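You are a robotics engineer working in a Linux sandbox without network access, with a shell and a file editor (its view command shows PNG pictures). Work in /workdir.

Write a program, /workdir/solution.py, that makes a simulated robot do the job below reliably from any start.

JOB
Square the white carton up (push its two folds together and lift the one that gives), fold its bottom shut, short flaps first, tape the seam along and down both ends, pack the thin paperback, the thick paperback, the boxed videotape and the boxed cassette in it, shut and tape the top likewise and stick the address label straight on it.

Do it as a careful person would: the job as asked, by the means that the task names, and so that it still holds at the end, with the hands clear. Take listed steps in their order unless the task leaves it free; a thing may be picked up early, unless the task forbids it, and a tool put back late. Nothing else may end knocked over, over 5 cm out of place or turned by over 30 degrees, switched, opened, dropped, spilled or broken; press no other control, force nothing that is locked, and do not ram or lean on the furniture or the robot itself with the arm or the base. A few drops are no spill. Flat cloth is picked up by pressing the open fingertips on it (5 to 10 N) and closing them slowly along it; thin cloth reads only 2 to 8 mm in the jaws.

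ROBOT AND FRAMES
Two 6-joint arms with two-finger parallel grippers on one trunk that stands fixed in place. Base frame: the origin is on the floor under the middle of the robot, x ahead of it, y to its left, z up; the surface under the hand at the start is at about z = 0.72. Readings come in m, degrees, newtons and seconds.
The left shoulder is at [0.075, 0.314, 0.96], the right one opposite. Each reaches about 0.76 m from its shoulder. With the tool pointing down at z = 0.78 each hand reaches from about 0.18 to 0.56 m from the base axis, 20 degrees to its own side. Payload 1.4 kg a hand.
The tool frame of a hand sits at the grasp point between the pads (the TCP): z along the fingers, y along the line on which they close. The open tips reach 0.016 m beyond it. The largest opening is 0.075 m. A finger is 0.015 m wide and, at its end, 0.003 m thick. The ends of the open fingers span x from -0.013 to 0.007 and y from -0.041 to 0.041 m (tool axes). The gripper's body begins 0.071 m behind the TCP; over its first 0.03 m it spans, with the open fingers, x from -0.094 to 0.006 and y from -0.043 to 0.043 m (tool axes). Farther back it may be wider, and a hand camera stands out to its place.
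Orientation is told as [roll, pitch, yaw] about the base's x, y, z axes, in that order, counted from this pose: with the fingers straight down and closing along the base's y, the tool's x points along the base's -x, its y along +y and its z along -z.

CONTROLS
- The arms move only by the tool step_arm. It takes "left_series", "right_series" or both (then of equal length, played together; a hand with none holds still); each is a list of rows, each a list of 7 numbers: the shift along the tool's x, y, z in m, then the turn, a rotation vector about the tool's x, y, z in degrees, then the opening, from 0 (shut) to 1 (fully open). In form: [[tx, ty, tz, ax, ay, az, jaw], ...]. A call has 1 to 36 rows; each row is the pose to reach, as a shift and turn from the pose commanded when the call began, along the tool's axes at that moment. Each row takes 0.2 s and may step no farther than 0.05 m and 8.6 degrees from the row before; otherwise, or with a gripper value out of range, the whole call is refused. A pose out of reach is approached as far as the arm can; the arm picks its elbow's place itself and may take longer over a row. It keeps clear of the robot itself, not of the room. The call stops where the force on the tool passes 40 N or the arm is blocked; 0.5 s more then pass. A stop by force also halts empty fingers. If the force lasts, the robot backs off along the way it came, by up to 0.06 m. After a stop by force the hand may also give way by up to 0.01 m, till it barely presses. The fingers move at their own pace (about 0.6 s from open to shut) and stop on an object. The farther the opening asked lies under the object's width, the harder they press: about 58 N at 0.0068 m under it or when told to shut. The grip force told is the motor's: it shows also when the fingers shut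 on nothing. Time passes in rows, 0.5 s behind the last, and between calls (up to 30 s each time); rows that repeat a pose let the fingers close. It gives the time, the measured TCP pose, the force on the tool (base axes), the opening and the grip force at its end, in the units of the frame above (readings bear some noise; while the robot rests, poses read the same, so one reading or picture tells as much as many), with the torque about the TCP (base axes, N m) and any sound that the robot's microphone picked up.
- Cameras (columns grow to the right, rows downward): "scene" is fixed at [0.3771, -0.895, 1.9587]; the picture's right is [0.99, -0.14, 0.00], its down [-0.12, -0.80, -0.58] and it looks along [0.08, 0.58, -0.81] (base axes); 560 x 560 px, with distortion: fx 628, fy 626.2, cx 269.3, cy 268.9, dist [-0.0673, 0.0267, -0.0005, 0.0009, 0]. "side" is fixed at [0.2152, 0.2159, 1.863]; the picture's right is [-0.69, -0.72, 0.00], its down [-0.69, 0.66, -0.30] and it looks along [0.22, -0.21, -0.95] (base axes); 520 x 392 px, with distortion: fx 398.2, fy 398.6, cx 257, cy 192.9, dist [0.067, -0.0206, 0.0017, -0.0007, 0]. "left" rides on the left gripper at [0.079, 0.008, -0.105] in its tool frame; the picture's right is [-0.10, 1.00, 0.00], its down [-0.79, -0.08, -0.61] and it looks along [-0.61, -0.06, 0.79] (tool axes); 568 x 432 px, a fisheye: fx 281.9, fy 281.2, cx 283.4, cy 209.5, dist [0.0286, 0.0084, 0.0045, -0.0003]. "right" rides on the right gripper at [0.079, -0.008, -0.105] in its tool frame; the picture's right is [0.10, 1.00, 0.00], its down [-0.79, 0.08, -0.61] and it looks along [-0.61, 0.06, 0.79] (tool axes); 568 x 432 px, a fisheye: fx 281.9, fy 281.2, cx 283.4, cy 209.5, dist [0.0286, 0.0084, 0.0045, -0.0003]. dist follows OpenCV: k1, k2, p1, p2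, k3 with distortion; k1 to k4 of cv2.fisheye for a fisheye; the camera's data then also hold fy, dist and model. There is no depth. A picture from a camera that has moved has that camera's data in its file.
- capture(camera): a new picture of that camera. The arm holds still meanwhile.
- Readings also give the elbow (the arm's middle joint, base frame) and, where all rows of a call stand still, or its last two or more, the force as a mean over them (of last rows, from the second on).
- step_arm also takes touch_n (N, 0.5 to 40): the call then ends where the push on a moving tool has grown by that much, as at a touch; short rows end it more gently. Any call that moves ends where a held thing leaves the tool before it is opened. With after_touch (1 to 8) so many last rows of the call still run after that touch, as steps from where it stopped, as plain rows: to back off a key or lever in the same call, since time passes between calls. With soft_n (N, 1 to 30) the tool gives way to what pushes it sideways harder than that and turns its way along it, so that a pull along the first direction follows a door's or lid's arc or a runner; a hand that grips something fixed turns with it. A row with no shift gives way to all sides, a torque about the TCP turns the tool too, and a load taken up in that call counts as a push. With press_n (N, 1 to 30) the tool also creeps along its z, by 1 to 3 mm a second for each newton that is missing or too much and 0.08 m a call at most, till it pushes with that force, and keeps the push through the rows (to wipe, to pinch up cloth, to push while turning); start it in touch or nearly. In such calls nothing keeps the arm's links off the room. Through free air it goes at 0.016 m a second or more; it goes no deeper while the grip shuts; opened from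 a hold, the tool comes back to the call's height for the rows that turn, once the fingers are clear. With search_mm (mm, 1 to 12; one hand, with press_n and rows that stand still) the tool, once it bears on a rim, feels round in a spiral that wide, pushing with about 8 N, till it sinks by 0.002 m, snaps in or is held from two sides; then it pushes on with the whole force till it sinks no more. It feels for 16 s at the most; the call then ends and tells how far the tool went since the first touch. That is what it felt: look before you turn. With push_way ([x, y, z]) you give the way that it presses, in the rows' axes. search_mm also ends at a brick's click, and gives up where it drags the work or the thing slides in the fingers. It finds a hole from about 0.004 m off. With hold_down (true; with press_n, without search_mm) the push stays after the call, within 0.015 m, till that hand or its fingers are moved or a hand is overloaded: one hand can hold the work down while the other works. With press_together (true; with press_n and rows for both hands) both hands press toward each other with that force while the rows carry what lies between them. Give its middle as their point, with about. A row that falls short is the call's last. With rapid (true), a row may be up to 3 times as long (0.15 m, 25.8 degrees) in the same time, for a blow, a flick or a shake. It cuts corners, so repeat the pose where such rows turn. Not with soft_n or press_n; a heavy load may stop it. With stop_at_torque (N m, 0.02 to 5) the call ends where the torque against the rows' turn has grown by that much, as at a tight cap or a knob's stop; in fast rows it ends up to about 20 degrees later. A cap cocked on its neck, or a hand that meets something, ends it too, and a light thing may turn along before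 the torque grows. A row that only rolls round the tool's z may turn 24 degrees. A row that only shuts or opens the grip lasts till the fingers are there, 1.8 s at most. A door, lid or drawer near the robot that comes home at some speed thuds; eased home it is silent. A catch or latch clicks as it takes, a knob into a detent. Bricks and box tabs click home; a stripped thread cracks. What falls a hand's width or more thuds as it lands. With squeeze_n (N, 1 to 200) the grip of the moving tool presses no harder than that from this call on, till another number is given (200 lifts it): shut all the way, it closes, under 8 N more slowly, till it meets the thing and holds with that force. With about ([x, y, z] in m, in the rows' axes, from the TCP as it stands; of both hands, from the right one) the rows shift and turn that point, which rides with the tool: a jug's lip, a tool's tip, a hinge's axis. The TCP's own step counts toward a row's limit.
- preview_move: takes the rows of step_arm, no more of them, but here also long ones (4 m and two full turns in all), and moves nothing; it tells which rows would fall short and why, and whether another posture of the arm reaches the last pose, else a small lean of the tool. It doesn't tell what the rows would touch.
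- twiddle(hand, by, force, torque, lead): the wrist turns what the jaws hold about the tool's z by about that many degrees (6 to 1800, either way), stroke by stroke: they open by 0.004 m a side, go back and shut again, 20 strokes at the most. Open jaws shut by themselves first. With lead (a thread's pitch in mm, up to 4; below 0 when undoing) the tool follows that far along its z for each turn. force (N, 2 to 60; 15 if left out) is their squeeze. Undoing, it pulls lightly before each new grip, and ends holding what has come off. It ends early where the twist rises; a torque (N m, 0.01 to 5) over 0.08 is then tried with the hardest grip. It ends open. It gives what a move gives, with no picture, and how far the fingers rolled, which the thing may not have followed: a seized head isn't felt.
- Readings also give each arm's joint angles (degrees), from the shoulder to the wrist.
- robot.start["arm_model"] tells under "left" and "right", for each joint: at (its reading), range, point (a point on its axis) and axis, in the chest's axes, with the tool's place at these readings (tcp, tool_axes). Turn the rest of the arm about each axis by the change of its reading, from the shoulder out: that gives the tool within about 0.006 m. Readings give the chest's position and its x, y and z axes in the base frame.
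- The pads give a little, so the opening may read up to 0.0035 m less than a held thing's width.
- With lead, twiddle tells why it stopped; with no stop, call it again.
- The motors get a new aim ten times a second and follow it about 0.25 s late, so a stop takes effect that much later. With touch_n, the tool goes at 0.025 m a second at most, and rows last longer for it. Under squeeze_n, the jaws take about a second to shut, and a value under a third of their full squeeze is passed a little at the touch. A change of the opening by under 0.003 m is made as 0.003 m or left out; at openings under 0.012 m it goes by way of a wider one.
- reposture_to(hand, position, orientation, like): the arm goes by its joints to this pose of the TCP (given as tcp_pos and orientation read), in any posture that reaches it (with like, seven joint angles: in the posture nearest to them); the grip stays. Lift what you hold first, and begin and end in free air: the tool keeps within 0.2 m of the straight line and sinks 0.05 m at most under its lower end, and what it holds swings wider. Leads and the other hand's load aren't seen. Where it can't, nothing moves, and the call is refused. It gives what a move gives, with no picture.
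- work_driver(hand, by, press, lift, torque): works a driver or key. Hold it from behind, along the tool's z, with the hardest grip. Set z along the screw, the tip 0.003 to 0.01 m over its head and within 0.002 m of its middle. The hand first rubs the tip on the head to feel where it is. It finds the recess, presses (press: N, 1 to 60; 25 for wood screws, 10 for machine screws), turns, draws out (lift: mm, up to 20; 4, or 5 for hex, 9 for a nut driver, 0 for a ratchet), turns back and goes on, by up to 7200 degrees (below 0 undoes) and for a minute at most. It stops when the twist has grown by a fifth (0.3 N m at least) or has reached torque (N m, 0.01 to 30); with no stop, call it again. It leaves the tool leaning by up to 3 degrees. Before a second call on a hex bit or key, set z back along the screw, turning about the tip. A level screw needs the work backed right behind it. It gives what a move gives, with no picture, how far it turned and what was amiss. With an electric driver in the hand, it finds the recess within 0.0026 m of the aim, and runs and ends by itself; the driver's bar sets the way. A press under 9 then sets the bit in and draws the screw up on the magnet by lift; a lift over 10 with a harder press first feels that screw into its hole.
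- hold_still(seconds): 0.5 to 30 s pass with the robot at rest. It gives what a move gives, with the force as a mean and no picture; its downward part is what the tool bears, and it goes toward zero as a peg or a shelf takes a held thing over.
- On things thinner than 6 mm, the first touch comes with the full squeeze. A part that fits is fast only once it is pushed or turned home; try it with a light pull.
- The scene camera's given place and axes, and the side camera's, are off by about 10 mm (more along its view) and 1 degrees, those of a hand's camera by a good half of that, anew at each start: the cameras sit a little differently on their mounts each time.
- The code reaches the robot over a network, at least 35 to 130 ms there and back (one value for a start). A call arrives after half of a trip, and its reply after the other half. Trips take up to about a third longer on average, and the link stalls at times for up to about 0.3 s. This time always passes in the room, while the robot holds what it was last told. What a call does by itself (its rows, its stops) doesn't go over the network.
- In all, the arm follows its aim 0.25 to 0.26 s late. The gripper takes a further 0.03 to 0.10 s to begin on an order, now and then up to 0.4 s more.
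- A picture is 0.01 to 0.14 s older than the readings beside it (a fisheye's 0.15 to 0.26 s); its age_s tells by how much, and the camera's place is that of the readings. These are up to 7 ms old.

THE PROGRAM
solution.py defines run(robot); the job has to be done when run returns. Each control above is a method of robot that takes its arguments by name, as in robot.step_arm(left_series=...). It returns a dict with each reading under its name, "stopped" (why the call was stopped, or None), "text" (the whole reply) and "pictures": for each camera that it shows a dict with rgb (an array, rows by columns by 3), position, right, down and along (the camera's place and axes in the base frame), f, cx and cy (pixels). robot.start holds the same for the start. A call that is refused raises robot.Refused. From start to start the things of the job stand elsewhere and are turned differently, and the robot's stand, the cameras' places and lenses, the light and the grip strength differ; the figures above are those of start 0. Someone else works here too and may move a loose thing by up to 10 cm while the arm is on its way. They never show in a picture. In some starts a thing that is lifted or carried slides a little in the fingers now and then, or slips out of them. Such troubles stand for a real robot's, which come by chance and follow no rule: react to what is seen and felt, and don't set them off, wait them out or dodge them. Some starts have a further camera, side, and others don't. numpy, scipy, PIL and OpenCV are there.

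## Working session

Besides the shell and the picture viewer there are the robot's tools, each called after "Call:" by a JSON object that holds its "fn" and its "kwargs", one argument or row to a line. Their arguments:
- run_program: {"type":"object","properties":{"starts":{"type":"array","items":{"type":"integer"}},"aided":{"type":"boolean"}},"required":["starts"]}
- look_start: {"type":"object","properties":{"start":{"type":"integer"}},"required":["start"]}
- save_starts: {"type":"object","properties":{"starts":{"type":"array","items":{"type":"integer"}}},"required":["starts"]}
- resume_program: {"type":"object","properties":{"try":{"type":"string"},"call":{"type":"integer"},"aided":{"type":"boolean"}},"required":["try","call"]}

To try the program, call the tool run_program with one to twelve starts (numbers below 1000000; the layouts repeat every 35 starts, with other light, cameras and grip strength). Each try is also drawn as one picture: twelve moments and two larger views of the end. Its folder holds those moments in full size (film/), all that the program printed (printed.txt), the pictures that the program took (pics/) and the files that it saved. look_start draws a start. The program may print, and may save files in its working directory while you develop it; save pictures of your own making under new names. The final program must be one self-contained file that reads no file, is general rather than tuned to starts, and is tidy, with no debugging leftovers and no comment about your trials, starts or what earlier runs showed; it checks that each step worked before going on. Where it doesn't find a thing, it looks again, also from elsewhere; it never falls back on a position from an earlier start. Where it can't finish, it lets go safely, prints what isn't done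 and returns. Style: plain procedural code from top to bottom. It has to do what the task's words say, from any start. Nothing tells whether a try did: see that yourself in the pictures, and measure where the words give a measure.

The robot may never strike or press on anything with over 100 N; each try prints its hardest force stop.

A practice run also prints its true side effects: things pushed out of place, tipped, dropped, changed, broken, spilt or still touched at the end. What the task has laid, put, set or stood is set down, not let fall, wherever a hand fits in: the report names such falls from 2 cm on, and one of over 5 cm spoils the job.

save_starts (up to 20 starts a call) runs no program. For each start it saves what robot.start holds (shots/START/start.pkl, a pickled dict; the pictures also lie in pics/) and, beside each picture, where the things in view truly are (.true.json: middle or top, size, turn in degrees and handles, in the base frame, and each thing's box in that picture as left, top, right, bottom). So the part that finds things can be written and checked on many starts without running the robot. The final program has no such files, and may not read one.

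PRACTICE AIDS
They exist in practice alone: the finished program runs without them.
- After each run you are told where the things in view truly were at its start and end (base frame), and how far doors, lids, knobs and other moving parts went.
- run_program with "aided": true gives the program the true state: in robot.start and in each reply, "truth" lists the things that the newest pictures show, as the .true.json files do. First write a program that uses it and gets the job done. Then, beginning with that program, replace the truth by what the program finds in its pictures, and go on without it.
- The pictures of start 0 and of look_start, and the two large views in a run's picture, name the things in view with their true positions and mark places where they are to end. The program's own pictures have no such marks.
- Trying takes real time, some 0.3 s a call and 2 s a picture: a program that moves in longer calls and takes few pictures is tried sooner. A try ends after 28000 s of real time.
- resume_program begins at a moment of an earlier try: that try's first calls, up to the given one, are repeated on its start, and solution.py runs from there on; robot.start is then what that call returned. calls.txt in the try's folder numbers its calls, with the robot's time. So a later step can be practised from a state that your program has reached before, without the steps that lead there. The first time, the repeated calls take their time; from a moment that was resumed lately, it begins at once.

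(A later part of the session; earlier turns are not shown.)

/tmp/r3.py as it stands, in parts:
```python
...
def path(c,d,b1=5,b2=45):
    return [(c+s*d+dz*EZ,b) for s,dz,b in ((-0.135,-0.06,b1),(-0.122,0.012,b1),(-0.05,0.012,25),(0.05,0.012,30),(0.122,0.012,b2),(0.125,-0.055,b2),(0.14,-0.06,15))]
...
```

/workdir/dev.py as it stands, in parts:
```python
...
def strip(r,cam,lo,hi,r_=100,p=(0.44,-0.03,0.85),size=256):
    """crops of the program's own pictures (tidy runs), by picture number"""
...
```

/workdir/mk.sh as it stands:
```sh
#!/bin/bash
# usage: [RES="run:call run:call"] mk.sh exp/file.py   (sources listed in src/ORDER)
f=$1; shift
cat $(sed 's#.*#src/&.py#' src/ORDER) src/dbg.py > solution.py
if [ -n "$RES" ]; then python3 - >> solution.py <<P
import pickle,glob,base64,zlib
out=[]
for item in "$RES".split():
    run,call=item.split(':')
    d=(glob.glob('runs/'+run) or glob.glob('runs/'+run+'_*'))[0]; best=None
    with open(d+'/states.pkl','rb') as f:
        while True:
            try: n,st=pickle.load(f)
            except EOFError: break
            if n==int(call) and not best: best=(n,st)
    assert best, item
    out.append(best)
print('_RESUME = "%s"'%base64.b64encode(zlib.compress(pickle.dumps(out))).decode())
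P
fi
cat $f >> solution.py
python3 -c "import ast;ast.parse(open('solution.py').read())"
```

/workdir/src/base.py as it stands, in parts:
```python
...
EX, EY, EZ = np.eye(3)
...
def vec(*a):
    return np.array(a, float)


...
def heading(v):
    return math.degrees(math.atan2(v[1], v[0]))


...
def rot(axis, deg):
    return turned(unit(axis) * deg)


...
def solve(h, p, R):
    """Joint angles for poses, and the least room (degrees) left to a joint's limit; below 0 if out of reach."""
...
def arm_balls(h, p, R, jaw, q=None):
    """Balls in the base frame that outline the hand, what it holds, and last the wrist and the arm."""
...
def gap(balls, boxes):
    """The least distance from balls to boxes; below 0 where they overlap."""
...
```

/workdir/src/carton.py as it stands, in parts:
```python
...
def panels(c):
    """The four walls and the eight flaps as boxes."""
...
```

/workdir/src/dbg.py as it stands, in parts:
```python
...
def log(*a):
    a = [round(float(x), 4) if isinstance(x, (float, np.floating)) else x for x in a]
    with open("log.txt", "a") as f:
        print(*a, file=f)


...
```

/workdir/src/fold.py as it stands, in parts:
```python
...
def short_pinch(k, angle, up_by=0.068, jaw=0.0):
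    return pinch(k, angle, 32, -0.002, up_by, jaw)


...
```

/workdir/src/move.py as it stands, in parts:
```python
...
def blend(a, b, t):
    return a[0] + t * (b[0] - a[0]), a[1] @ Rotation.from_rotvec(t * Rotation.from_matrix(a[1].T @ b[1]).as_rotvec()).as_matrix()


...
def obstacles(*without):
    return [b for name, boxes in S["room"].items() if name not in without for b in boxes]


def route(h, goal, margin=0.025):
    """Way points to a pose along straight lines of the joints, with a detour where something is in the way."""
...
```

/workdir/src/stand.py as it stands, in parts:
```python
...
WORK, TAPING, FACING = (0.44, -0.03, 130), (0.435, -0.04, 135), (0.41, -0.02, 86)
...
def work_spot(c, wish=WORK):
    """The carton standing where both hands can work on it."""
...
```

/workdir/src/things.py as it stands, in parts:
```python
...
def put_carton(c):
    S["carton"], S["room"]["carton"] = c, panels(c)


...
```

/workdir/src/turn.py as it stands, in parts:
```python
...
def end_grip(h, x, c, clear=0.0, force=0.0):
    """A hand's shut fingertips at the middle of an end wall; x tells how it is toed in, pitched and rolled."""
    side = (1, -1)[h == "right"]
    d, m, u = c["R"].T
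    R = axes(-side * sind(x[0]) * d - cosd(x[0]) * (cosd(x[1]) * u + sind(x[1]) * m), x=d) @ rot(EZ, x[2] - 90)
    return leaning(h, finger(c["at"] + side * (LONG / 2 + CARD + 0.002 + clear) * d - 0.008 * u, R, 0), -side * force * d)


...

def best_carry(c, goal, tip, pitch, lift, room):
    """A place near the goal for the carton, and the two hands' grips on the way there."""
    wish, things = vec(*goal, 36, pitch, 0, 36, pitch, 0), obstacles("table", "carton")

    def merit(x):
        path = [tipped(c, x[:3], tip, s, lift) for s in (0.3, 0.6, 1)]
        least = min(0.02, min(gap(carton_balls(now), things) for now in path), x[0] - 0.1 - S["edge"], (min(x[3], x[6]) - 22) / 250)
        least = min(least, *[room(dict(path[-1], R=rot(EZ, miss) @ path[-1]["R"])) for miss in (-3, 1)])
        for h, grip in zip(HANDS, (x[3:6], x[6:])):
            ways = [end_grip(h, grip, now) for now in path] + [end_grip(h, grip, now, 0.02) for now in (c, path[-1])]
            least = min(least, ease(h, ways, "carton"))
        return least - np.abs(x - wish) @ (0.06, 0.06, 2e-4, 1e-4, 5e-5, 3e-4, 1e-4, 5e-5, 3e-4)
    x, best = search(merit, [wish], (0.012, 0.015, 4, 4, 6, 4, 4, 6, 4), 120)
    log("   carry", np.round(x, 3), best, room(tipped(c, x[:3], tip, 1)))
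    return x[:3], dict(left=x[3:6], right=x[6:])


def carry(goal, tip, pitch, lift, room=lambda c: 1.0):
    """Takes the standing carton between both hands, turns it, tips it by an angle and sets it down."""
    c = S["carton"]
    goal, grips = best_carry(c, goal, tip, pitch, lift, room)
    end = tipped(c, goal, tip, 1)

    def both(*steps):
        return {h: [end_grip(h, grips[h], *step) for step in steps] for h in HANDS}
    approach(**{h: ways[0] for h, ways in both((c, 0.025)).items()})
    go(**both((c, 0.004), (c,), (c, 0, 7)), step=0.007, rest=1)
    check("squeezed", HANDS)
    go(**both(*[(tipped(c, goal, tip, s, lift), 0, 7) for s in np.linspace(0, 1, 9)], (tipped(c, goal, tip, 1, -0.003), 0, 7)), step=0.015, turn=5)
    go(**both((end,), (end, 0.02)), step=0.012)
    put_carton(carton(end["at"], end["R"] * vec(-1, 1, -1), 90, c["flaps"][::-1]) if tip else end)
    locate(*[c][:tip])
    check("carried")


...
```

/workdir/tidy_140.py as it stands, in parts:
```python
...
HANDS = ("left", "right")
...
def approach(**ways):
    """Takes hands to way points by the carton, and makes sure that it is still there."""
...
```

```bash
cd /workdir && cat > /tmp/t6.py <<'EOF'
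__name__ = "x"
exec(open("/tmp/t2.py").read())
c0 = c
exec(open("/tmp/new_carry.txt").read())
for d in ((0.013, -0.022, 11.3), (0.052, -0.03, 5), (-0.008, 0.01, 18), (0, 0, -12), (-0.04, -0.02, 0)):
    f = np.zeros((2, 4)); f[1] = 90; f[0, 2] = -9
    c = dict(c0, at=vec(0.45 + d[0], -0.03 + d[1], 0.785), R=rot(EZ, 130 + d[2]), flaps=f); put_carton(c)
    goal = work_spot(c, WORK)
    g, grips = best_carry(c, vec(*goal["at"][:2], heading(goal["R"][:, 0])), 0, 40, 0.003, lambda c: 1.0)
    f = f.copy(); f[0, 2] = -22; out = []
    for back in (0, 0.04, 0.06, 0.08):
        p, R, j = end_grip("right", grips["right"], c, 0.025); w0 = (p - back * R[:, 2], R, j)
        w1 = end_grip("right", grips["right"], c, 0.004)
        ways = route("right", w0) + [(*blend(w0, w1, t), 0) for t in np.linspace(0, 1, 6)]
        out.append((back, round(float(solve("right", *w0[:2])[1])), round(1000 * min(gap(arm_balls("right", *w), panels(dict(c, flaps=f))[4:8]) for w in ways))))
    print(d, out)
for spot in ((0.44, -0.03, 130), (0.427, -0.025, 126), (0.45, -0.04, 134)):
    c = dict(c0, at=vec(*spot[:2], 0.785), R=rot(EZ, spot[2])); put_carton(c)
    for k in (2, 0):
        print(spot, k, [(a, round(float(solve("right", *short_pinch(k, a)[:2])[1])), round(float(solve("right", *short_pinch(k, a, 0.125)[:2])[1])), round(1000 * gap(arm_balls("right", *short_pinch(k, a, jaw=0.6)), obstacles("carton")))) for a in (0, -15, -30, -45, -60, -80, -100)])
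EOF
time OMP_NUM_THREADS=1 python3 /tmp/t6.py
```

```text
dict_keys(['scene', 'side', 'left', 'right'])
(0.013, -0.022, 11.3) [(0, 0, -16), (0.04, -6, -16), (0.06, -12, -16), (0.08, -22, -16)]
(0.052, -0.03, 5) [(0, -2, -17), (0.04, -3, -16), (0.06, -5, -16), (0.08, -9, -16)]
(-0.008, 0.01, 18) [(0, -3, -18), (0.04, -10, -18), (0.06, -21, -18), (0.08, -24, -18)]
(0, 0, -12) [(0, 34, 0), (0.04, 32, 0), (0.06, 30, 0), (0.08, 26, 0)]
(-0.04, -0.02, 0) [(0, 21, -1), (0.04, 14, -1), (0.06, 9, -1), (0.08, 2, -1)]
(0.44, -0.03, 130) 2 [(0, 47, 35, 48), (-15, 36, 19, 48), (-30, 21, -22, 48), (-45, -7, -50, 48), (-60, -43, -82, 48), (-80, -93, -136, 44), (-100, -123, -167, -29)]
(0.44, -0.03, 130) 0 [(0, 55, 43, 48), (-15, 50, 37, 48), (-30, 43, 27, 48), (-45, 35, 12, 48), (-60, 24, -26, 22), (-80, -23, -72, -18), (-100, -64, -111, -74)]
(0.427, -0.025, 126) 2 [(0, 54, 42, 48), (-15, 47, 33, 48), (-30, 37, 18, 48), (-45, 25, -21, 48), (-60, 5, -47, 48), (-80, -54, -98, 45), (-100, -88, -131, -17)]
(0.427, -0.025, 126) 0 [(0, 53, 42, 48), (-15, 45, 31, 48), (-30, 35, 14, 48), (-45, 21, -26, 46), (-60, -5, -53, 18), (-80, -60, -104, -17), (-100, -97, -139, -71)]
(0.45, -0.04, 134) 2 [(0, 41, 28, 48), (-15, 25, 0, 48), (-30, -4, -45, 48), (-45, -44, -79, 48), (-60, -75, -117, 48), (-80, -127, -172, 43), (-100, -155, -201, -37)]
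(0.45, -0.04, 134) 0 [(0, 57, 44, 48), (-15, 55, 42, 48), (-30, 52, 39, 48), (-45, 39, 32, 48), (-60, 25, 21, 26), (-80, 8, -31, -15), (-100, -60, -74, -70)]
real	0m19.715s
user	0m19.591s
sys	0m0.079s
```

```bash
cd /workdir && cat > patch143.py <<'EOF'
new = open("/tmp/new_carry.txt").read().replace(
 "[end_grip(h, grip, now, 0.02) for now in (c, path[-1])]", "[end_grip(h, grip, c, leeway(h, c) - 0.005), end_grip(h, grip, path[-1], 0.02)]")
new = '''def leeway(h, c):
    """How far off an end wall a hand comes down: farther where the flap over that wall leans out."""
    return 0.045 if c["flaps"][0, 2 * HANDS.index(h)] < -4 else 0.025


''' + new + "\n\n"
for src, dst, tidy in (("src/turn.py", "src/turn.py", False), ("tidy_140.py", "tidy_143.py", True)):
    s = open(src).read()
    i, j = s.index("def leeway" if "def leeway" in s else "def best_carry"), s.index("def carry(")
    s = s[:i] + "".join(l for l in new.splitlines(True) if not (tidy and l.strip().startswith("log("))) + s[j:]
    s = s.replace("approach(**{h: ways[0] for h, ways in both((c, 0.025)).items()})", "approach(**{h: end_grip(h, grips[h], c, leeway(h, c)) for h in HANDS})")
    open(dst, "w").write(s)
EOF
python3 patch143.py && diff tidy_140.py tidy_143.py; grep -n "^HANDS" tidy_143.py; RES="142_start224:533" ./mk.sh src/main.py && echo built
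```

```text
1951a1952,1956
> def leeway(h, c):
>     """How far off an end wall a hand comes down: farther where the flap over that wall leans out."""
>     return 0.045 if c["flaps"][0, 2 * HANDS.index(h)] < -4 else 0.025
> 
> 
1955a1961,1967
>     def path_to(spot):
>         return [tipped(c, spot, tip, s, lift) for s in (0.3, 0.6, 1)]
> 
>     def comfort(h, grip, path):
>         ways = [end_grip(h, grip, now) for now in path] + [end_grip(h, grip, c, leeway(h, c) - 0.005), end_grip(h, grip, path[-1], 0.02)]
>         return min(ease(h, [way], "carton") for way in ways)
> 
1957c1969
<         path = [tipped(c, x[:3], tip, s, lift) for s in (0.3, 0.6, 1)]
---
>         path = path_to(x[:3])
1960,1962c1972
<         for h, grip in zip(HANDS, (x[3:6], x[6:])):
<             ways = [end_grip(h, grip, now) for now in path] + [end_grip(h, grip, now, 0.02) for now in (c, path[-1])]
<             least = min(least, ease(h, ways, "carton"))
---
>         least = min(least, comfort("left", x[3:6], path), comfort("right", x[6:], path))
1964c1974,1979
<     x, best = search(merit, [wish], (0.012, 0.015, 4, 4, 6, 4, 4, 6, 4), 120)
---
>     spread = (0.012, 0.015, 4, 4, 6, 4, 4, 6, 4)
>     x, best = search(merit, [wish], spread, 120)
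>     if best < 0.003:
>         grips = [(toe, slope, 0) for toe in (23, 29, 36, 45) for slope in range(0, 81, 10)]
>         left, right = (max(grips, key=lambda grip: comfort(h, grip, path_to(wish[:3]))) for h in HANDS)
>         x, best = search(merit, [x, (*goal, *left, *right)], spread, 120)
1976c1991
<     approach(**{h: ways[0] for h, ways in both((c, 0.025)).items()})
---
>     approach(**{h: end_grip(h, grips[h], c, leeway(h, c)) for h in HANDS})
9:HANDS = ("left", "right")
built
```

Call:
{"fn": "resume_program", "kwargs": {
  "try": "141_start224",
  "call": 536,
  "aided": true
}}

```text
start 224: the program ran to its end; ended at 1311 s after 331 calls; force stops 0; side effects: none; picture: runs/143_start224/film.png
truly, at the start (base frame, m): white carton middle [0.487, 0.041, 0.722], turned -80.0 degrees; thin paperback middle [0.624, 0.331, 0.782], turned -178.0 degrees; white carton inside top [0.43, 0.032, 0.798], turned -80.0 degrees; thick paperback middle [0.568, 0.329, 0.783], turned -178.0 degrees; boxed videotape middle [0.509, 0.327, 0.78], turned -178.0 degrees; boxed cassette middle [0.456, 0.325, 0.763], turned -178.0 degrees; address label middle [0.44, -0.452, 0.803], turned -87.0 degrees; white carton back bottom flap middle [0.412, -0.123, 0.731], turned to 0.0 degrees (shut 90.0, open 0.0); white carton front bottom flap middle [0.387, 0.025, 0.722], turned to 0.0 degrees (shut 90.0, open 0.0); white carton left bottom flap middle [0.385, 0.06, 0.728], turned to 0.0 degrees (shut 90.0, open 0.0); white carton back wall middle [0.511, -0.106, 0.731], turned to 178.0 degrees (shut 90.0, open 0.0); white carton left wall middle [0.481, 0.076, 0.728], turned to 2.0 degrees (shut 90.0, open 0.0); blue tape gun middle [0.497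, -0.307, 0.757], turned 5.0 degrees; order rack middle [0.54, 0.328, 0.735], turned -178.0 degrees; white carton back top flap middle [0.611, -0.09, 0.731], turned to 0.0 degrees (shut 90.0, open 0.0); white carton front top flap middle [0.587, 0.058, 0.722], turned to 0.0 degrees (shut 90.0, open 0.0)
truly, at the end (base frame, m): white carton middle [0.519, -0.037, 0.785], turned -101.0 degrees; address label middle [0.421, -0.02, 0.85], turned -12.0 degrees; white carton right top flap middle [0.429, -0.094, 0.844], turned to 89.8 degrees (shut 90.0, open 0.0); white carton right wall middle [0.421, -0.132, 0.785], turned to 89.7 degrees (shut 90.0, open 0.0); white carton back top flap middle [0.405, -0.015, 0.848], turned to 90.2 degrees (shut 90.0, open 0.0); white carton left top flap middle [0.458, 0.05, 0.844], turned to 89.8 degrees (shut 90.0, open 0.0); white carton front top flap middle [0.481, -0.029, 0.848], turned to 90.1 degrees (shut 90.0, open 0.0); white carton left wall middle [0.465, 0.088, 0.785], turned to 89.7 degrees (shut 90.0, open 0.0); white carton back wall middle [0.368, -0.007, 0.785], turned to 90.3 degrees (shut 90.0, open 0.0); blue tape gun middle [0.491, -0.307, 0.757], turned 4.0 degrees; order rack middle [0.537, 0.329, 0.735], turned -176.0 degrees; label feeder middle [0.466, -0.451, 0.765], turned -87.0 degrees; taping board middle [0.502, -0.381, 0.724], turned -87.0 degrees
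truly, parts that move: white carton back bottom flap turns from 90 (shut) to 0 (open) degrees: 0 at the start, -32.1 to 90.3 on the way, 90 at the end; white carton front bottom flap turns from 90 (shut) to 0 (open) degrees: 0 at the start, -6.1 to 90.3 on the way, 90 at the end; white carton left bottom flap turns from 90 (shut) to 0 (open) degrees: 0 at the start, 0 to 104.6 on the way, 89.7 at the end; white carton back wall turns from 90 (shut) to 0 (open) degrees: 178 at the start, 45 to 178 on the way, 90.3 at the end; white carton left wall turns from 90 (shut) to 0 (open) degrees: 2 at the start, 2 to 135.1 on the way, 89.7 at the end; white carton back top flap turns from 90 (shut) to 0 (open) degrees: 0 at the start, -0.5 to 90.3 on the way, 90.2 at the end; white carton front top flap turns from 90 (shut) to 0 (open) degrees: 0 at the start, -16.4 to 90.3 on the way, 90.1 at the end; white carton left top flap turns from 90 (shut) to 0 (open) degrees: 0 at the start, -0.3 to 94.1 on the way, 89.8 at the end
The carton is packed, taped and labelled.
```

```bash
cd /workdir; cp tidy_143.py solution.py; cp tidy_143.py old/; grep -v "above\|down \[\|   L \|   R \|   G " runs/143_start224/log.txt | cut -c1-170 | head -48; ls runs/143_start224/pics | grep scene.png | sort -n | head -8 | tr '\n' ' '
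```

```text
   bring 0 1.0
   carry [  0.455  -0.039 130.088  30.475  35.805   3.937  23.211  42.718  -1.427] -0.0005 1.0
   [squeezed] t=843.5 n=544 at [463. -51. 784.] az 141.3 sh 90 fl [  2.   2. -10.  -0.] seen 0.77 | err [-8. -2. -2.] -0.1 tilt 90 | b90 f90 l90 l88 r90
        l tip [123.  -4. -74.] err [ 34. -10. -21.] rerr [ -3. -10.  -1.] F [11. -2. -3.] w 0.0
        r tip [-112.    5.  -73.] err [-25.   2.  -6.] rerr [-1.  7. -0.] F [-14.  -1.  -1.] w 0.0
   [carried] t=859.3 n=552 at [451. -39. 784.] az 129.0 sh 90 fl [ 1.  2. -2. -0.] seen 0.80 | err [-7. -1. -2.] -0.4 tilt 90 | b90 l90 l88
   bring 1 1.0
   gripped boxed cassette 0.0163 [-1.  2. -1.] [ 0. -1. -1.]
   in hand 0.4782
   slid 0.3786 [ -8.   3. -14.] [-0. -6. -0.]
   in hand 0.5103
   slid 0.4748 [0. 0. 0.] [0. 0. 0.]
   [over] t=879.2 n=568 at [451. -40. 783.] az 129.8 sh 90 fl [ 2.  3. -2. -0.] seen 0.85 | err [-7. -1. -3.] 0.4 tilt 90 | b90 l88 r90
   I over n=568: boxed [-17.  48. 259.] y-46 t76
      held [-17.  44. 257.] 13
#### mark over call 568 t 879.2
   I off n=580: thin [-14. -57.  58.] y-7 t90 thick [-12. -32.  59.] y-8 t90 boxed [-2.  9. 56.] y-24 t90 boxed [-45.  61.  38.] y0 t90
#### mark pack the boxed cassette call 580 t 896.7
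   bring 0 1.0
   flap 0 0.0027
#### mark crease the near top flap call 595 t 916.9
   bring 0 1.0
   [creased 0] t=920.3 n=601 at [453. -40. 783.] az 127.9 sh 90 fl [24. -0. -5.  0.] seen 0.80 | err [-7. -1. -3.] -0.5 tilt 90 | b0 f-2 l24 l88 r-8
   flap 2 0.0027
   [creased 2] t=935.1 n=612 at [455. -38. 783.] az 127.1 sh 90 fl [24.  1. 23. -0.] seen 0.73 | err [-6. -0. -4.] -0.3 tilt 90 | b0 f-2 l24 l88 r24
   [bear] t=942.2 n=616 at [454. -36. 783.] az 127.0 sh 90 fl [100.  -2.  27.  -1.] seen 0.81 | err [-4. -1. -4.] -0.4 tilt 90 | b0 f-2 l94 l88 r24
        l tip [57. -3.  0.] err [-34. -11.  59.] rerr [-6. 14. -1.] F [ 1.  1. 14.] w 0.0
   [pressed] t=949.3 n=619 at [454. -36. 783.] az 127.1 sh 90 fl [100.  -2. 110.  -1.] seen 0.88 | err [-3. -1. -4.] -0.3 tilt 90 | b0 f-2 l94 l88 r94
        r tip [-39.   6.  -8.] err [  5. -15.  25.] rerr [-4. -0.  1.] F [ 5.  9. 25.] w 0.0444
   [slid] t=952.3 n=622 at [454. -36. 782.] az 127.1 sh 90 fl [100.  -2. 110.  -2.] seen 0.90 | err [-4. -1. -4.] -0.3 tilt 90 | b0 f-2 l94 l88 r91
        r tip [-9. 16. -2.] err [-6. -8.  4.] rerr [-2.  2.  1.] F [-1. -7.  1.] w 0.075
   [plugged] t=956.9 n=627 at [455. -38. 782.] az 126.8 sh 90 fl [100.   3. 110.  -2.] seen 0.86 | err [-6. -1. -4.] -0.6 tilt 90 | b0 f-2 l94 l88 r93
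        r tip [-0. 18. -4.] err [-4. -7.  8.] rerr [-2.  2.  1.] F [-2. -2.  5.] w 0.0748
   flap 3 0.0026
   bent 20 0.0026 [0.6 1.3 4.5]
   bent 54 0.0026 [-3.3 -0.2  8.1]
   bent 78 0.0027 [-0.9  1.8  4.5]
   lean 67
   [78] t=972.5 n=637 at [455. -38. 782.] az 126.8 sh 90 fl [100.   3. 110.  -2.] seen 0.86 | err [-3. -1. -6.] -0.6 tilt 90 | b0 f70 l89 l88 r88
        l tip [ 79. -20.  26.] err [-11.   5.  15.] rerr [ 4.  6. -1.] F [ 2. -0.  4.] w 0.0027
#### mark fold the short top flaps call 639 t 991.2
   bring 0 0.0211
   flap 1 0.0026
   bent 78 0.0026 [-2.9  2.   3.8]
   lean 67
   [78] t=1011.4 n=655 at [458. -36. 782.] az 126.1 sh 90 fl [88.  0. 88. 44.] seen 0.81 | err [-2.  1. -4.] -0.3 tilt 90 | b76 f33 l89 l90 r89
        l tip [88. 26. 13.] err [-1.  0.  1.] rerr [-3.  2. -0.] F [3. 1. 4.] w 0.0026
#### mark fold the long top flaps call 657 t 1030.1
585_scene.png 591_scene.png 598_scene.png 603_scene.png 614_scene.png 628_scene.png 632_scene.png 637_scene.png 
```

Call:
{"fn": "run_program", "kwargs": {
  "starts": [237,238,240,241,242,243,244,245,246,247,249,270]
}}

```text
start 237: the program ran to its end; ended at 1231 s after 756 calls; force stops 0; side effects: none; picture: runs/144_start237/film.png
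truly, at the start (base frame, m): white carton middle [0.446, 0.068, 0.722], turned -84.0 degrees; thin paperback middle [0.417, 0.275, 0.782], turned 88.0 degrees; white carton inside top [0.389, 0.062, 0.798], turned -84.0 degrees; thick paperback middle [0.418, 0.33, 0.783], turned 88.0 degrees; boxed videotape middle [0.42, 0.39, 0.78], turned 88.0 degrees; boxed cassette middle [0.422, 0.443, 0.763], turned 88.0 degrees; address label middle [0.485, -0.428, 0.803], turned -80.0 degrees; label feeder middle [0.511, -0.423, 0.765], turned -80.0 degrees; order rack middle [0.419, 0.358, 0.735], turned 88.0 degrees; white carton left bottom flap middle [0.346, 0.093, 0.728], turned to 0.0 degrees (shut 90.0, open 0.0); white carton left wall middle [0.443, 0.103, 0.728], turned to 2.0 degrees (shut 90.0, open 0.0); white carton front bottom flap middle [0.345, 0.058, 0.722], turned to 0.0 degrees (shut 90.0, open 0.0); taping board middle [0.537, -0.35, 0.724], turned -80.0 degrees; blue tape gun middle [0.523, -0.277, 0.757], turned 12.0 degrees; white carton right bottom flap middle [0.367, -0.126, 0.724], turned to -0.0 degrees (shut 90.0, open 0.0); white carton left top flap middle [0.54, 0.112, 0.728], turned to 0.0 degrees (shut 90.0, open 0.0)
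truly, at the end (base frame, m): white carton middle [0.524, -0.029, 0.785], turned -95.0 degrees; address label middle [0.43, -0.026, 0.85], turned -5.0 degrees; white carton right top flap middle [0.442, -0.097, 0.844], turned to 89.9 degrees (shut 90.0, open 0.0); white carton left top flap middle [0.453, 0.05, 0.844], turned to 89.9 degrees (shut 90.0, open 0.0); white carton back top flap middle [0.409, -0.02, 0.848], turned to 90.2 degrees (shut 90.0, open 0.0); white carton right wall middle [0.439, -0.135, 0.785], turned to 89.9 degrees (shut 90.0, open 0.0); white carton left wall middle [0.456, 0.088, 0.785], turned to 89.9 degrees (shut 90.0, open 0.0); white carton back wall middle [0.371, -0.017, 0.785], turned to 90.1 degrees (shut 90.0, open 0.0); white carton front top flap middle [0.486, -0.026, 0.848], turned to 90.1 degrees (shut 90.0, open 0.0); order rack middle [0.419, 0.358, 0.735], turned 88.0 degrees; blue tape gun middle [0.522, -0.281, 0.757], turned 11.0 degrees; label feeder middle [0.511, -0.423, 0.765], turned -80.0 degrees; taping board middle [0.537, -0.35, 0.724], turned -80.0 degrees
truly, parts that move: white carton left bottom flap turns from 90 (shut) to 0 (open) degrees: 0 at the start, 0 to 108.5 on the way, 89.7 at the end; white carton left wall turns from 90 (shut) to 0 (open) degrees: 2 at the start, 2 to 135.1 on the way, 89.9 at the end; white carton front bottom flap turns from 90 (shut) to 0 (open) degrees: 0 at the start, -4.3 to 90.3 on the way, 90.1 at the end; white carton right bottom flap turns from 90 (shut) to 0 (open) degrees: -0 at the start, -0 to 121.2 on the way, 89.7 at the end; white carton left top flap turns from 90 (shut) to 0 (open) degrees: 0 at the start, -0.1 to 94.1 on the way, 89.9 at the end; white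 carton right wall turns from 90 (shut) to 0 (open) degrees: 2 at the start, 2 to 135.1 on the way, 89.9 at the end; white carton back bottom flap turns from 90 (shut) to 0 (open) degrees: 0 at the start, -29.5 to 90.3 on the way, 90 at the end; white carton back wall turns from 90 (shut) to 0 (open) degrees: 178 at the start, 45 to 178 on the way, 90.1 at the end
The carton is packed, taped and labelled.

start 238: the program ran to its end; ended at 1173 s after 714 calls; force stops 0; side effects: none; picture: runs/144_start238/film.png
truly, at the start (base frame, m): white carton middle [0.436, 0.114, 0.722], turned -90.0 degrees; thin paperback middle [0.569, 0.502, 0.782], turned -121.0 degrees; white carton inside top [0.379, 0.115, 0.798], turned -90.0 degrees; thick paperback middle [0.54, 0.454, 0.783], turned -121.0 degrees; boxed videotape middle [0.509, 0.403, 0.78], turned -121.0 degrees; boxed cassette middle [0.482, 0.358, 0.763], turned -121.0 degrees; address label middle [0.468, -0.427, 0.803], turned -84.0 degrees; white carton back bottom flap middle [0.333, -0.035, 0.731], turned to 0.0 degrees (shut 90.0, open 0.0); white carton back wall middle [0.435, -0.036, 0.731], turned to 178.0 degrees (shut 90.0, open 0.0); white carton front bottom flap middle [0.334, 0.115, 0.722], turned to 0.0 degrees (shut 90.0, open 0.0); white carton left bottom flap middle [0.338, 0.15, 0.728], turned to 0.0 degrees (shut 90.0, open 0.0); white carton left wall middle [0.436, 0.149, 0.728], turned to 2.0 degrees (shut 90.0, open 0.0); white carton back top flap middle [0.536, -0.036, 0.731], turned to 0.0 degrees (shut 90.0, open 0.0); white carton front top flap middle [0.537, 0.114, 0.722], turned to 0.0 degrees (shut 90.0, open 0.0); white carton left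 top flap middle [0.533, 0.149, 0.728], turned to 0.0 degrees (shut 90.0, open 0.0); blue tape gun middle [0.516, -0.279, 0.757], turned 8.0 degrees
truly, at the end (base frame, m): white carton middle [0.511, -0.021, 0.785], turned -91.0 degrees; address label middle [0.416, -0.022, 0.85], turned -2.0 degrees; white carton right top flap middle [0.433, -0.094, 0.844], turned to 89.8 degrees (shut 90.0, open 0.0); white carton left top flap middle [0.435, 0.053, 0.844], turned to 89.8 degrees (shut 90.0, open 0.0); white carton back top flap middle [0.395, -0.02, 0.848], turned to 90.1 degrees (shut 90.0, open 0.0); white carton right wall middle [0.433, -0.132, 0.785], turned to 89.8 degrees (shut 90.0, open 0.0); white carton left wall middle [0.435, 0.092, 0.785], turned to 89.8 degrees (shut 90.0, open 0.0); white carton back wall middle [0.357, -0.02, 0.785], turned to 90.2 degrees (shut 90.0, open 0.0); white carton front top flap middle [0.473, -0.021, 0.848], turned to 90.1 degrees (shut 90.0, open 0.0); blue tape gun middle [0.514, -0.28, 0.757], turned 8.0 degrees; label feeder middle [0.494, -0.425, 0.765], turned -84.0 degrees; taping board middle [0.526, -0.353, 0.724], turned -84.0 degrees; order rack middle [0.526, 0.43, 0.735], turned -121.0 degrees
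truly, parts that move: white carton back bottom flap turns from 90 (shut) to 0 (open) degrees: 0 at the start, -21.7 to 90.3 on the way, 89.9 at the end; white carton back wall turns from 90 (shut) to 0 (open) degrees: 178 at the start, 45 to 178 on the way, 90.2 at the end; white carton front bottom flap turns from 90 (shut) to 0 (open) degrees: 0 at the start, -4.6 to 90.3 on the way, 90 at the end; white carton left bottom flap turns from 90 (shut) to 0 (open) degrees: 0 at the start, -1.4 to 104.1 on the way, 89.7 at the end; white carton left wall turns from 90 (shut) to 0 (open) degrees: 2 at the start, 2 to 135 on the way, 89.8 at the end; white carton back top flap turns from 90 (shut) to 0 (open) degrees: 0 at the start, -1.4 to 90.3 on the way, 90.1 at the end; white carton front top flap turns from 90 (shut) to 0 (open) degrees: 0 at the start, -13.6 to 90.3 on the way, 90.1 at the end; white carton left top flap turns from 90 (shut) to 0 (open) degrees: 0 at the start, 0 to 94.1 on the way, 89.8 at the end
The carton is packed, taped and labelled.

start 240: the program ran to its end; ended at 1224 s after 737 calls; force stops 0; side effects: none; picture: runs/144_start240/film.png
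truly, at the start (base frame, m): white carton middle [0.503, -0.06, 0.722], turned -99.0 degrees; thin paperback middle [0.496, 0.227, 0.782], turned 110.0 degrees; white carton inside top [0.447, -0.051, 0.798], turned -99.0 degrees; thick paperback middle [0.476, 0.28, 0.783], turned 110.0 degrees; boxed videotape middle [0.455, 0.336, 0.78], turned 110.0 degrees; boxed cassette middle [0.437, 0.385, 0.763], turned 110.0 degrees; address label middle [0.444, -0.567, 0.803], turned -94.0 degrees; label feeder middle [0.47, -0.569, 0.765], turned -94.0 degrees; blue tape gun middle [0.518, -0.43, 0.757], turned -2.0 degrees; white carton right bottom flap middle [0.377, -0.227, 0.724], turned to -0.0 degrees (shut 90.0, open 0.0); taping board middle [0.514, -0.504, 0.724], turned -94.0 degrees; order rack middle [0.466, 0.306, 0.735], turned 110.0 degrees; white carton back bottom flap middle [0.379, -0.191, 0.731], turned to 0.0 degrees (shut 90.0, open 0.0); white carton back wall middle [0.479, -0.208, 0.731], turned to 178.0 degrees (shut 90.0, open 0.0)
truly, at the end (base frame, m): white carton middle [0.528, -0.031, 0.785], turned -99.0 degrees; address label middle [0.431, -0.022, 0.85], turned -9.0 degrees; white carton right top flap middle [0.441, -0.092, 0.844], turned to 89.9 degrees (shut 90.0, open 0.0); white carton right wall middle [0.435, -0.13, 0.785], turned to 89.9 degrees (shut 90.0, open 0.0); white carton back top flap middle [0.414, -0.013, 0.848], turned to 90.2 degrees (shut 90.0, open 0.0); white carton left top flap middle [0.463, 0.053, 0.844], turned to 89.9 degrees (shut 90.0, open 0.0); white carton left wall middle [0.469, 0.091, 0.785], turned to 89.9 degrees (shut 90.0, open 0.0); white carton back wall middle [0.376, -0.008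, 0.785], turned to 90.1 degrees (shut 90.0, open 0.0); white carton front top flap middle [0.49, -0.025, 0.848], turned to 90.1 degrees (shut 90.0, open 0.0); order rack middle [0.466, 0.306, 0.735], turned 110.0 degrees; blue tape gun middle [0.515, -0.43, 0.757], turned -3.0 degrees
truly, parts that move: white carton right bottom flap turns from 90 (shut) to 0 (open) degrees: -0 at the start, -0 to 119.7 on the way, 89.7 at the end; white carton back bottom flap turns from 90 (shut) to 0 (open) degrees: 0 at the start, -15 to 90.3 on the way, 90 at the end; white carton back wall turns from 90 (shut) to 0 (open) degrees: 178 at the start, 45 to 178 on the way, 90.1 at the end; white carton back top flap turns from 90 (shut) to 0 (open) degrees: 0 at the start, -1.4 to 90.3 on the way, 90.2 at the end; white carton front bottom flap turns from 90 (shut) to 0 (open) degrees: 0 at the start, -1.4 to 90.3 on the way, 90 at the end; white carton right wall turns from 90 (shut) to 0 (open) degrees: 2 at the start, 2 to 135 on the way, 89.9 at the end; white carton left bottom flap turns from 90 (shut) to 0 (open) degrees: 0 at the start, 0 to 108.3 on the way, 89.7 at the end; white carton left wall turns from 90 (shut) to 0 (open) degrees: 2 at the start, 2 to 135 on the way, 89.9 at the end
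The carton is packed, taped and labelled.

start 241: the program ran to its end; ended at 1148 s after 703 calls; force stops 0; side effects: none; picture: runs/144_start241/film.png
truly, at the start (base frame, m): white carton middle [0.485, 0.079, 0.722], turned -65.0 degrees; thin paperback middle [0.416, 0.325, 0.782], turned 17.0 degrees; white carton inside top [0.433, 0.055, 0.798], turned -65.0 degrees; thick paperback middle [0.469, 0.341, 0.783], turned 17.0 degrees; boxed videotape middle [0.526, 0.359, 0.78], turned 17.0 degrees; boxed cassette middle [0.577, 0.374, 0.763], turned 17.0 degrees; address label middle [0.434, -0.424, 0.803], turned -80.0 degrees; white carton front bottom flap middle [0.393, 0.037, 0.722], turned to 0.0 degrees (shut 90.0, open 0.0); white carton left bottom flap middle [0.382, 0.07, 0.728], turned to 0.0 degrees (shut 90.0, open 0.0); white carton back bottom flap middle [0.456, -0.099, 0.731], turned to 0.0 degrees (shut 90.0, open 0.0); white carton left wall middle [0.47, 0.111, 0.728], turned to 2.0 degrees (shut 90.0, open 0.0); white carton back wall middle [0.548, -0.057, 0.731], turned to 178.0 degrees (shut 90.0, open 0.0); blue tape gun middle [0.471, -0.273, 0.757], turned 12.0 degrees; order rack middle [0.496, 0.35, 0.735], turned 17.0 degrees; white carton left top flap middle [0.559, 0.152, 0.728], turned to 0.0 degrees (shut 90.0, open 0.0)
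truly, at the end (base frame, m): white carton middle [0.489, -0.024, 0.785], turned -93.0 degrees; address label middle [0.391, -0.02, 0.85], turned -4.0 degrees; white carton right top flap middle [0.408, -0.094, 0.844], turned to 89.8 degrees (shut 90.0, open 0.0); white carton left top flap middle [0.417, 0.054, 0.844], turned to 89.8 degrees (shut 90.0, open 0.0); white carton back top flap middle [0.374, -0.018, 0.848], turned to 90.1 degrees (shut 90.0, open 0.0); white carton right wall middle [0.406, -0.132, 0.785], turned to 89.8 degrees (shut 90.0, open 0.0); white carton left wall middle [0.419, 0.092, 0.785], turned to 89.8 degrees (shut 90.0, open 0.0); white carton front top flap middle [0.451, -0.022, 0.848], turned to 90.1 degrees (shut 90.0, open 0.0); white carton back wall middle [0.336, -0.016, 0.785], turned to 90.2 degrees (shut 90.0, open 0.0); blue tape gun middle [0.467, -0.274, 0.757], turned 13.0 degrees; label feeder middle [0.459, -0.42, 0.765], turned -80.0 degrees; taping board middle [0.486, -0.346, 0.724], turned -80.0 degrees; order rack middle [0.496, 0.35, 0.735], turned 17.0 degrees
truly, parts that move: white carton front bottom flap turns from 90 (shut) to 0 (open) degrees: 0 at the start, -3 to 90.3 on the way, 90 at the end; white carton left bottom flap turns from 90 (shut) to 0 (open) degrees: 0 at the start, -1.7 to 106 on the way, 89.7 at the end; white carton back bottom flap turns from 90 (shut) to 0 (open) degrees: 0 at the start, -20.3 to 90.3 on the way, 90 at the end; white carton left wall turns from 90 (shut) to 0 (open) degrees: 2 at the start, 2 to 135.1 on the way, 89.8 at the end; white carton back wall turns from 90 (shut) to 0 (open) degrees: 178 at the start, 45 to 178 on the way, 90.2 at the end; white carton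 left top flap turns from 90 (shut) to 0 (open) degrees: 0 at the start, 0 to 94.1 on the way, 89.8 at the end; white carton right bottom flap turns from 90 (shut) to 0 (open) degrees: -0 at the start, -0.6 to 119 on the way, 89.7 at the end; white carton front top flap turns from 90 (shut) to 0 (open) degrees: 0 at the start, -14.3 to 90.3 on the way, 90.1 at the end
The carton is packed, taped and labelled.

start 242: the program ran to its end; ended at 1092 s after 723 calls; force stops 0; side effects: none; picture: runs/144_start242/film.png
truly, at the start (base frame, m): white carton middle [0.445, 0.045, 0.722], turned -90.0 degrees; thin paperback middle [0.392, 0.43, 0.782], turned -64.0 degrees; white carton inside top [0.387, 0.045, 0.798], turned -90.0 degrees; thick paperback middle [0.417, 0.38, 0.783], turned -64.0 degrees; boxed videotape middle [0.443, 0.327, 0.78], turned -64.0 degrees; boxed cassette middle [0.466, 0.279, 0.763], turned -64.0 degrees; address label middle [0.395, -0.448, 0.803], turned -90.0 degrees; white carton back bottom flap middle [0.343, -0.105, 0.731], turned to 0.0 degrees (shut 90.0, open 0.0); white carton right bottom flap middle [0.347, -0.14, 0.724], turned to -0.0 degrees (shut 90.0, open 0.0); white carton front bottom flap middle [0.343, 0.045, 0.722], turned to 0.0 degrees (shut 90.0, open 0.0); white carton left bottom flap middle [0.347, 0.08, 0.728], turned to 0.0 degrees (shut 90.0, open 0.0); white carton back wall middle [0.444, -0.105, 0.731], turned to 178.0 degrees (shut 90.0, open 0.0); white carton right wall middle [0.444, -0.14, 0.724], turned to 2.0 degrees (shut 90.0, open 0.0); white carton left wall middle [0.445, 0.08, 0.728], turned to 2.0 degrees (shut 90.0, open 0.0); order rack middle [0.429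, 0.355, 0.735], turned -64.0 degrees; white carton back top flap middle [0.546, -0.105, 0.731], turned to 0.0 degrees (shut 90.0, open 0.0)
truly, at the end (base frame, m): white carton middle [0.496, -0.032, 0.785], turned -94.0 degrees; address label middle [0.398, -0.03, 0.85], turned -4.0 degrees; white carton right top flap middle [0.414, -0.1, 0.844], turned to 89.8 degrees (shut 90.0, open 0.0); white carton back top flap middle [0.381, -0.024, 0.848], turned to 90.1 degrees (shut 90.0, open 0.0); white carton left top flap middle [0.424, 0.047, 0.844], turned to 89.8 degrees (shut 90.0, open 0.0); white carton right wall middle [0.412, -0.139, 0.785], turned to 89.9 degrees (shut 90.0, open 0.0); white carton left wall middle [0.427, 0.085, 0.785], turned to 89.9 degrees (shut 90.0, open 0.0); white carton front top flap middle [0.458, -0.03, 0.848], turned to 90.1 degrees (shut 90.0, open 0.0); white carton back wall middle [0.343, -0.022, 0.785], turned to 90.1 degrees (shut 90.0, open 0.0); blue tape gun middle [0.445, -0.307, 0.757], turned 2.0 degrees; order rack middle [0.429, 0.355, 0.735], turned -64.0 degrees; label feeder middle [0.421, -0.448, 0.765], turned -90.0 degrees; taping board middle [0.46, -0.38, 0.724], turned -90.0 degrees
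truly, parts that move: white carton back bottom flap turns from 90 (shut) to 0 (open) degrees: 0 at the start, -20.5 to 90.3 on the way, 90 at the end; white carton right bottom flap turns from 90 (shut) to 0 (open) degrees: -0 at the start, -1.3 to 120.2 on the way, 89.7 at the end; white carton front bottom flap turns from 90 (shut) to 0 (open) degrees: 0 at the start, -2.3 to 90.3 on the way, 90 at the end; white carton left bottom flap turns from 90 (shut) to 0 (open) degrees: 0 at the start, 0 to 103.1 on the way, 89.7 at the end; white carton back wall turns from 90 (shut) to 0 (open) degrees: 178 at the start, 45 to 178 on the way, 90.1 at the end; white carton right wall turns from 90 (shut) to 0 (open) degrees: 2 at the start, 2 to 135 on the way, 89.9 at the end; white carton left wall turns from 90 (shut) to 0 (open) degrees: 2 at the start, 2 to 135 on the way, 89.9 at the end; white carton back top flap turns from 90 (shut) to 0 (open) degrees: 0 at the start, -0.5 to 90.3 on the way, 90.1 at the end
The carton is packed, taped and labelled.

start 243: the program ran to its end; ended at 1311 s after 819 calls; force stops 0; side effects: none; picture: runs/144_start243/film.png
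truly, at the start (base frame, m): white carton middle [0.495, 0.045, 0.722], turned -90.0 degrees; thin paperback middle [0.619, 0.301, 0.782], turned 148.0 degrees; white carton inside top [0.437, 0.045, 0.798], turned -90.0 degrees; thick paperback middle [0.572, 0.331, 0.783], turned 148.0 degrees; boxed videotape middle [0.521, 0.363, 0.78], turned 148.0 degrees; boxed cassette middle [0.477, 0.391, 0.763], turned 148.0 degrees; address label middle [0.445, -0.448, 0.803], turned -90.0 degrees; white carton back bottom flap middle [0.393, -0.105, 0.731], turned to 0.0 degrees (shut 90.0, open 0.0); white carton front bottom flap middle [0.393, 0.045, 0.722], turned to 0.0 degrees (shut 90.0, open 0.0); white carton left bottom flap middle [0.397, 0.08, 0.728], turned to 0.0 degrees (shut 90.0, open 0.0); white carton back wall middle [0.494, -0.105, 0.731], turned to 178.0 degrees (shut 90.0, open 0.0); white carton left wall middle [0.495, 0.08, 0.728], turned to 2.0 degrees (shut 90.0, open 0.0); white carton back top flap middle [0.596, -0.105, 0.731], turned to 0.0 degrees (shut 90.0, open 0.0); blue tape gun middle [0.508, -0.306, 0.757], turned 2.0 degrees; white carton front top flap middle [0.596, 0.045, 0.722], turned to 0.0 degrees (shut 90.0, open 0.0); order rack middle [0.548, 0.346, 0.735], turned 148.0 degrees
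truly, at the end (base frame, m): white carton middle [0.519, -0.03, 0.785], turned -96.0 degrees; address label middle [0.428, -0.02, 0.85], turned -5.0 degrees; white carton right top flap middle [0.435, -0.096, 0.844], turned to 89.9 degrees (shut 90.0, open 0.0); white carton left top flap middle [0.45, 0.051, 0.844], turned to 89.9 degrees (shut 90.0, open 0.0); white carton back top flap middle [0.404, -0.019, 0.848], turned to 90.2 degrees (shut 90.0, open 0.0); white carton right wall middle [0.431, -0.134, 0.785], turned to 89.5 degrees (shut 90.0, open 0.0); white carton left wall middle [0.454, 0.089, 0.785], turned to 89.5 degrees (shut 90.0, open 0.0); white carton back wall middle [0.366, -0.015, 0.785], turned to 90.5 degrees (shut 90.0, open 0.0); white carton front top flap middle [0.481, -0.026, 0.848], turned to 90.2 degrees (shut 90.0, open 0.0); blue tape gun middle [0.506, -0.309, 0.757], turned 1.0 degrees; label feeder middle [0.471, -0.448, 0.765], turned -90.0 degrees; taping board middle [0.51, -0.38, 0.724], turned -90.0 degrees; order rack middle [0.55, 0.346, 0.735], turned 146.0 degrees
truly, parts that move: white carton back bottom flap turns from 90 (shut) to 0 (open) degrees: 0 at the start, -23.1 to 90.3 on the way, 90 at the end; white carton front bottom flap turns from 90 (shut) to 0 (open) degrees: 0 at the start, -4.6 to 90.3 on the way, 90.1 at the end; white carton left bottom flap turns from 90 (shut) to 0 (open) degrees: 0 at the start, 0 to 104.8 on the way, 89.7 at the end; white carton back wall turns from 90 (shut) to 0 (open) degrees: 178 at the start, 45 to 178 on the way, 90.5 at the end; white carton left wall turns from 90 (shut) to 0 (open) degrees: 2 at the start, 2 to 135.1 on the way, 89.5 at the end; white carton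 back top flap turns from 90 (shut) to 0 (open) degrees: 0 at the start, -2.5 to 90.3 on the way, 90.2 at the end; white carton front top flap turns from 90 (shut) to 0 (open) degrees: 0 at the start, -14.4 to 90.3 on the way, 90.2 at the end; white carton right bottom flap turns from 90 (shut) to 0 (open) degrees: -0 at the start, -0 to 114.4 on the way, 89.7 at the end
The carton is packed, taped and labelled.

start 244: the program ran to its end; ended at 1158 s after 734 calls; force stops 0; side effects: none; picture: runs/144_start244/film.png
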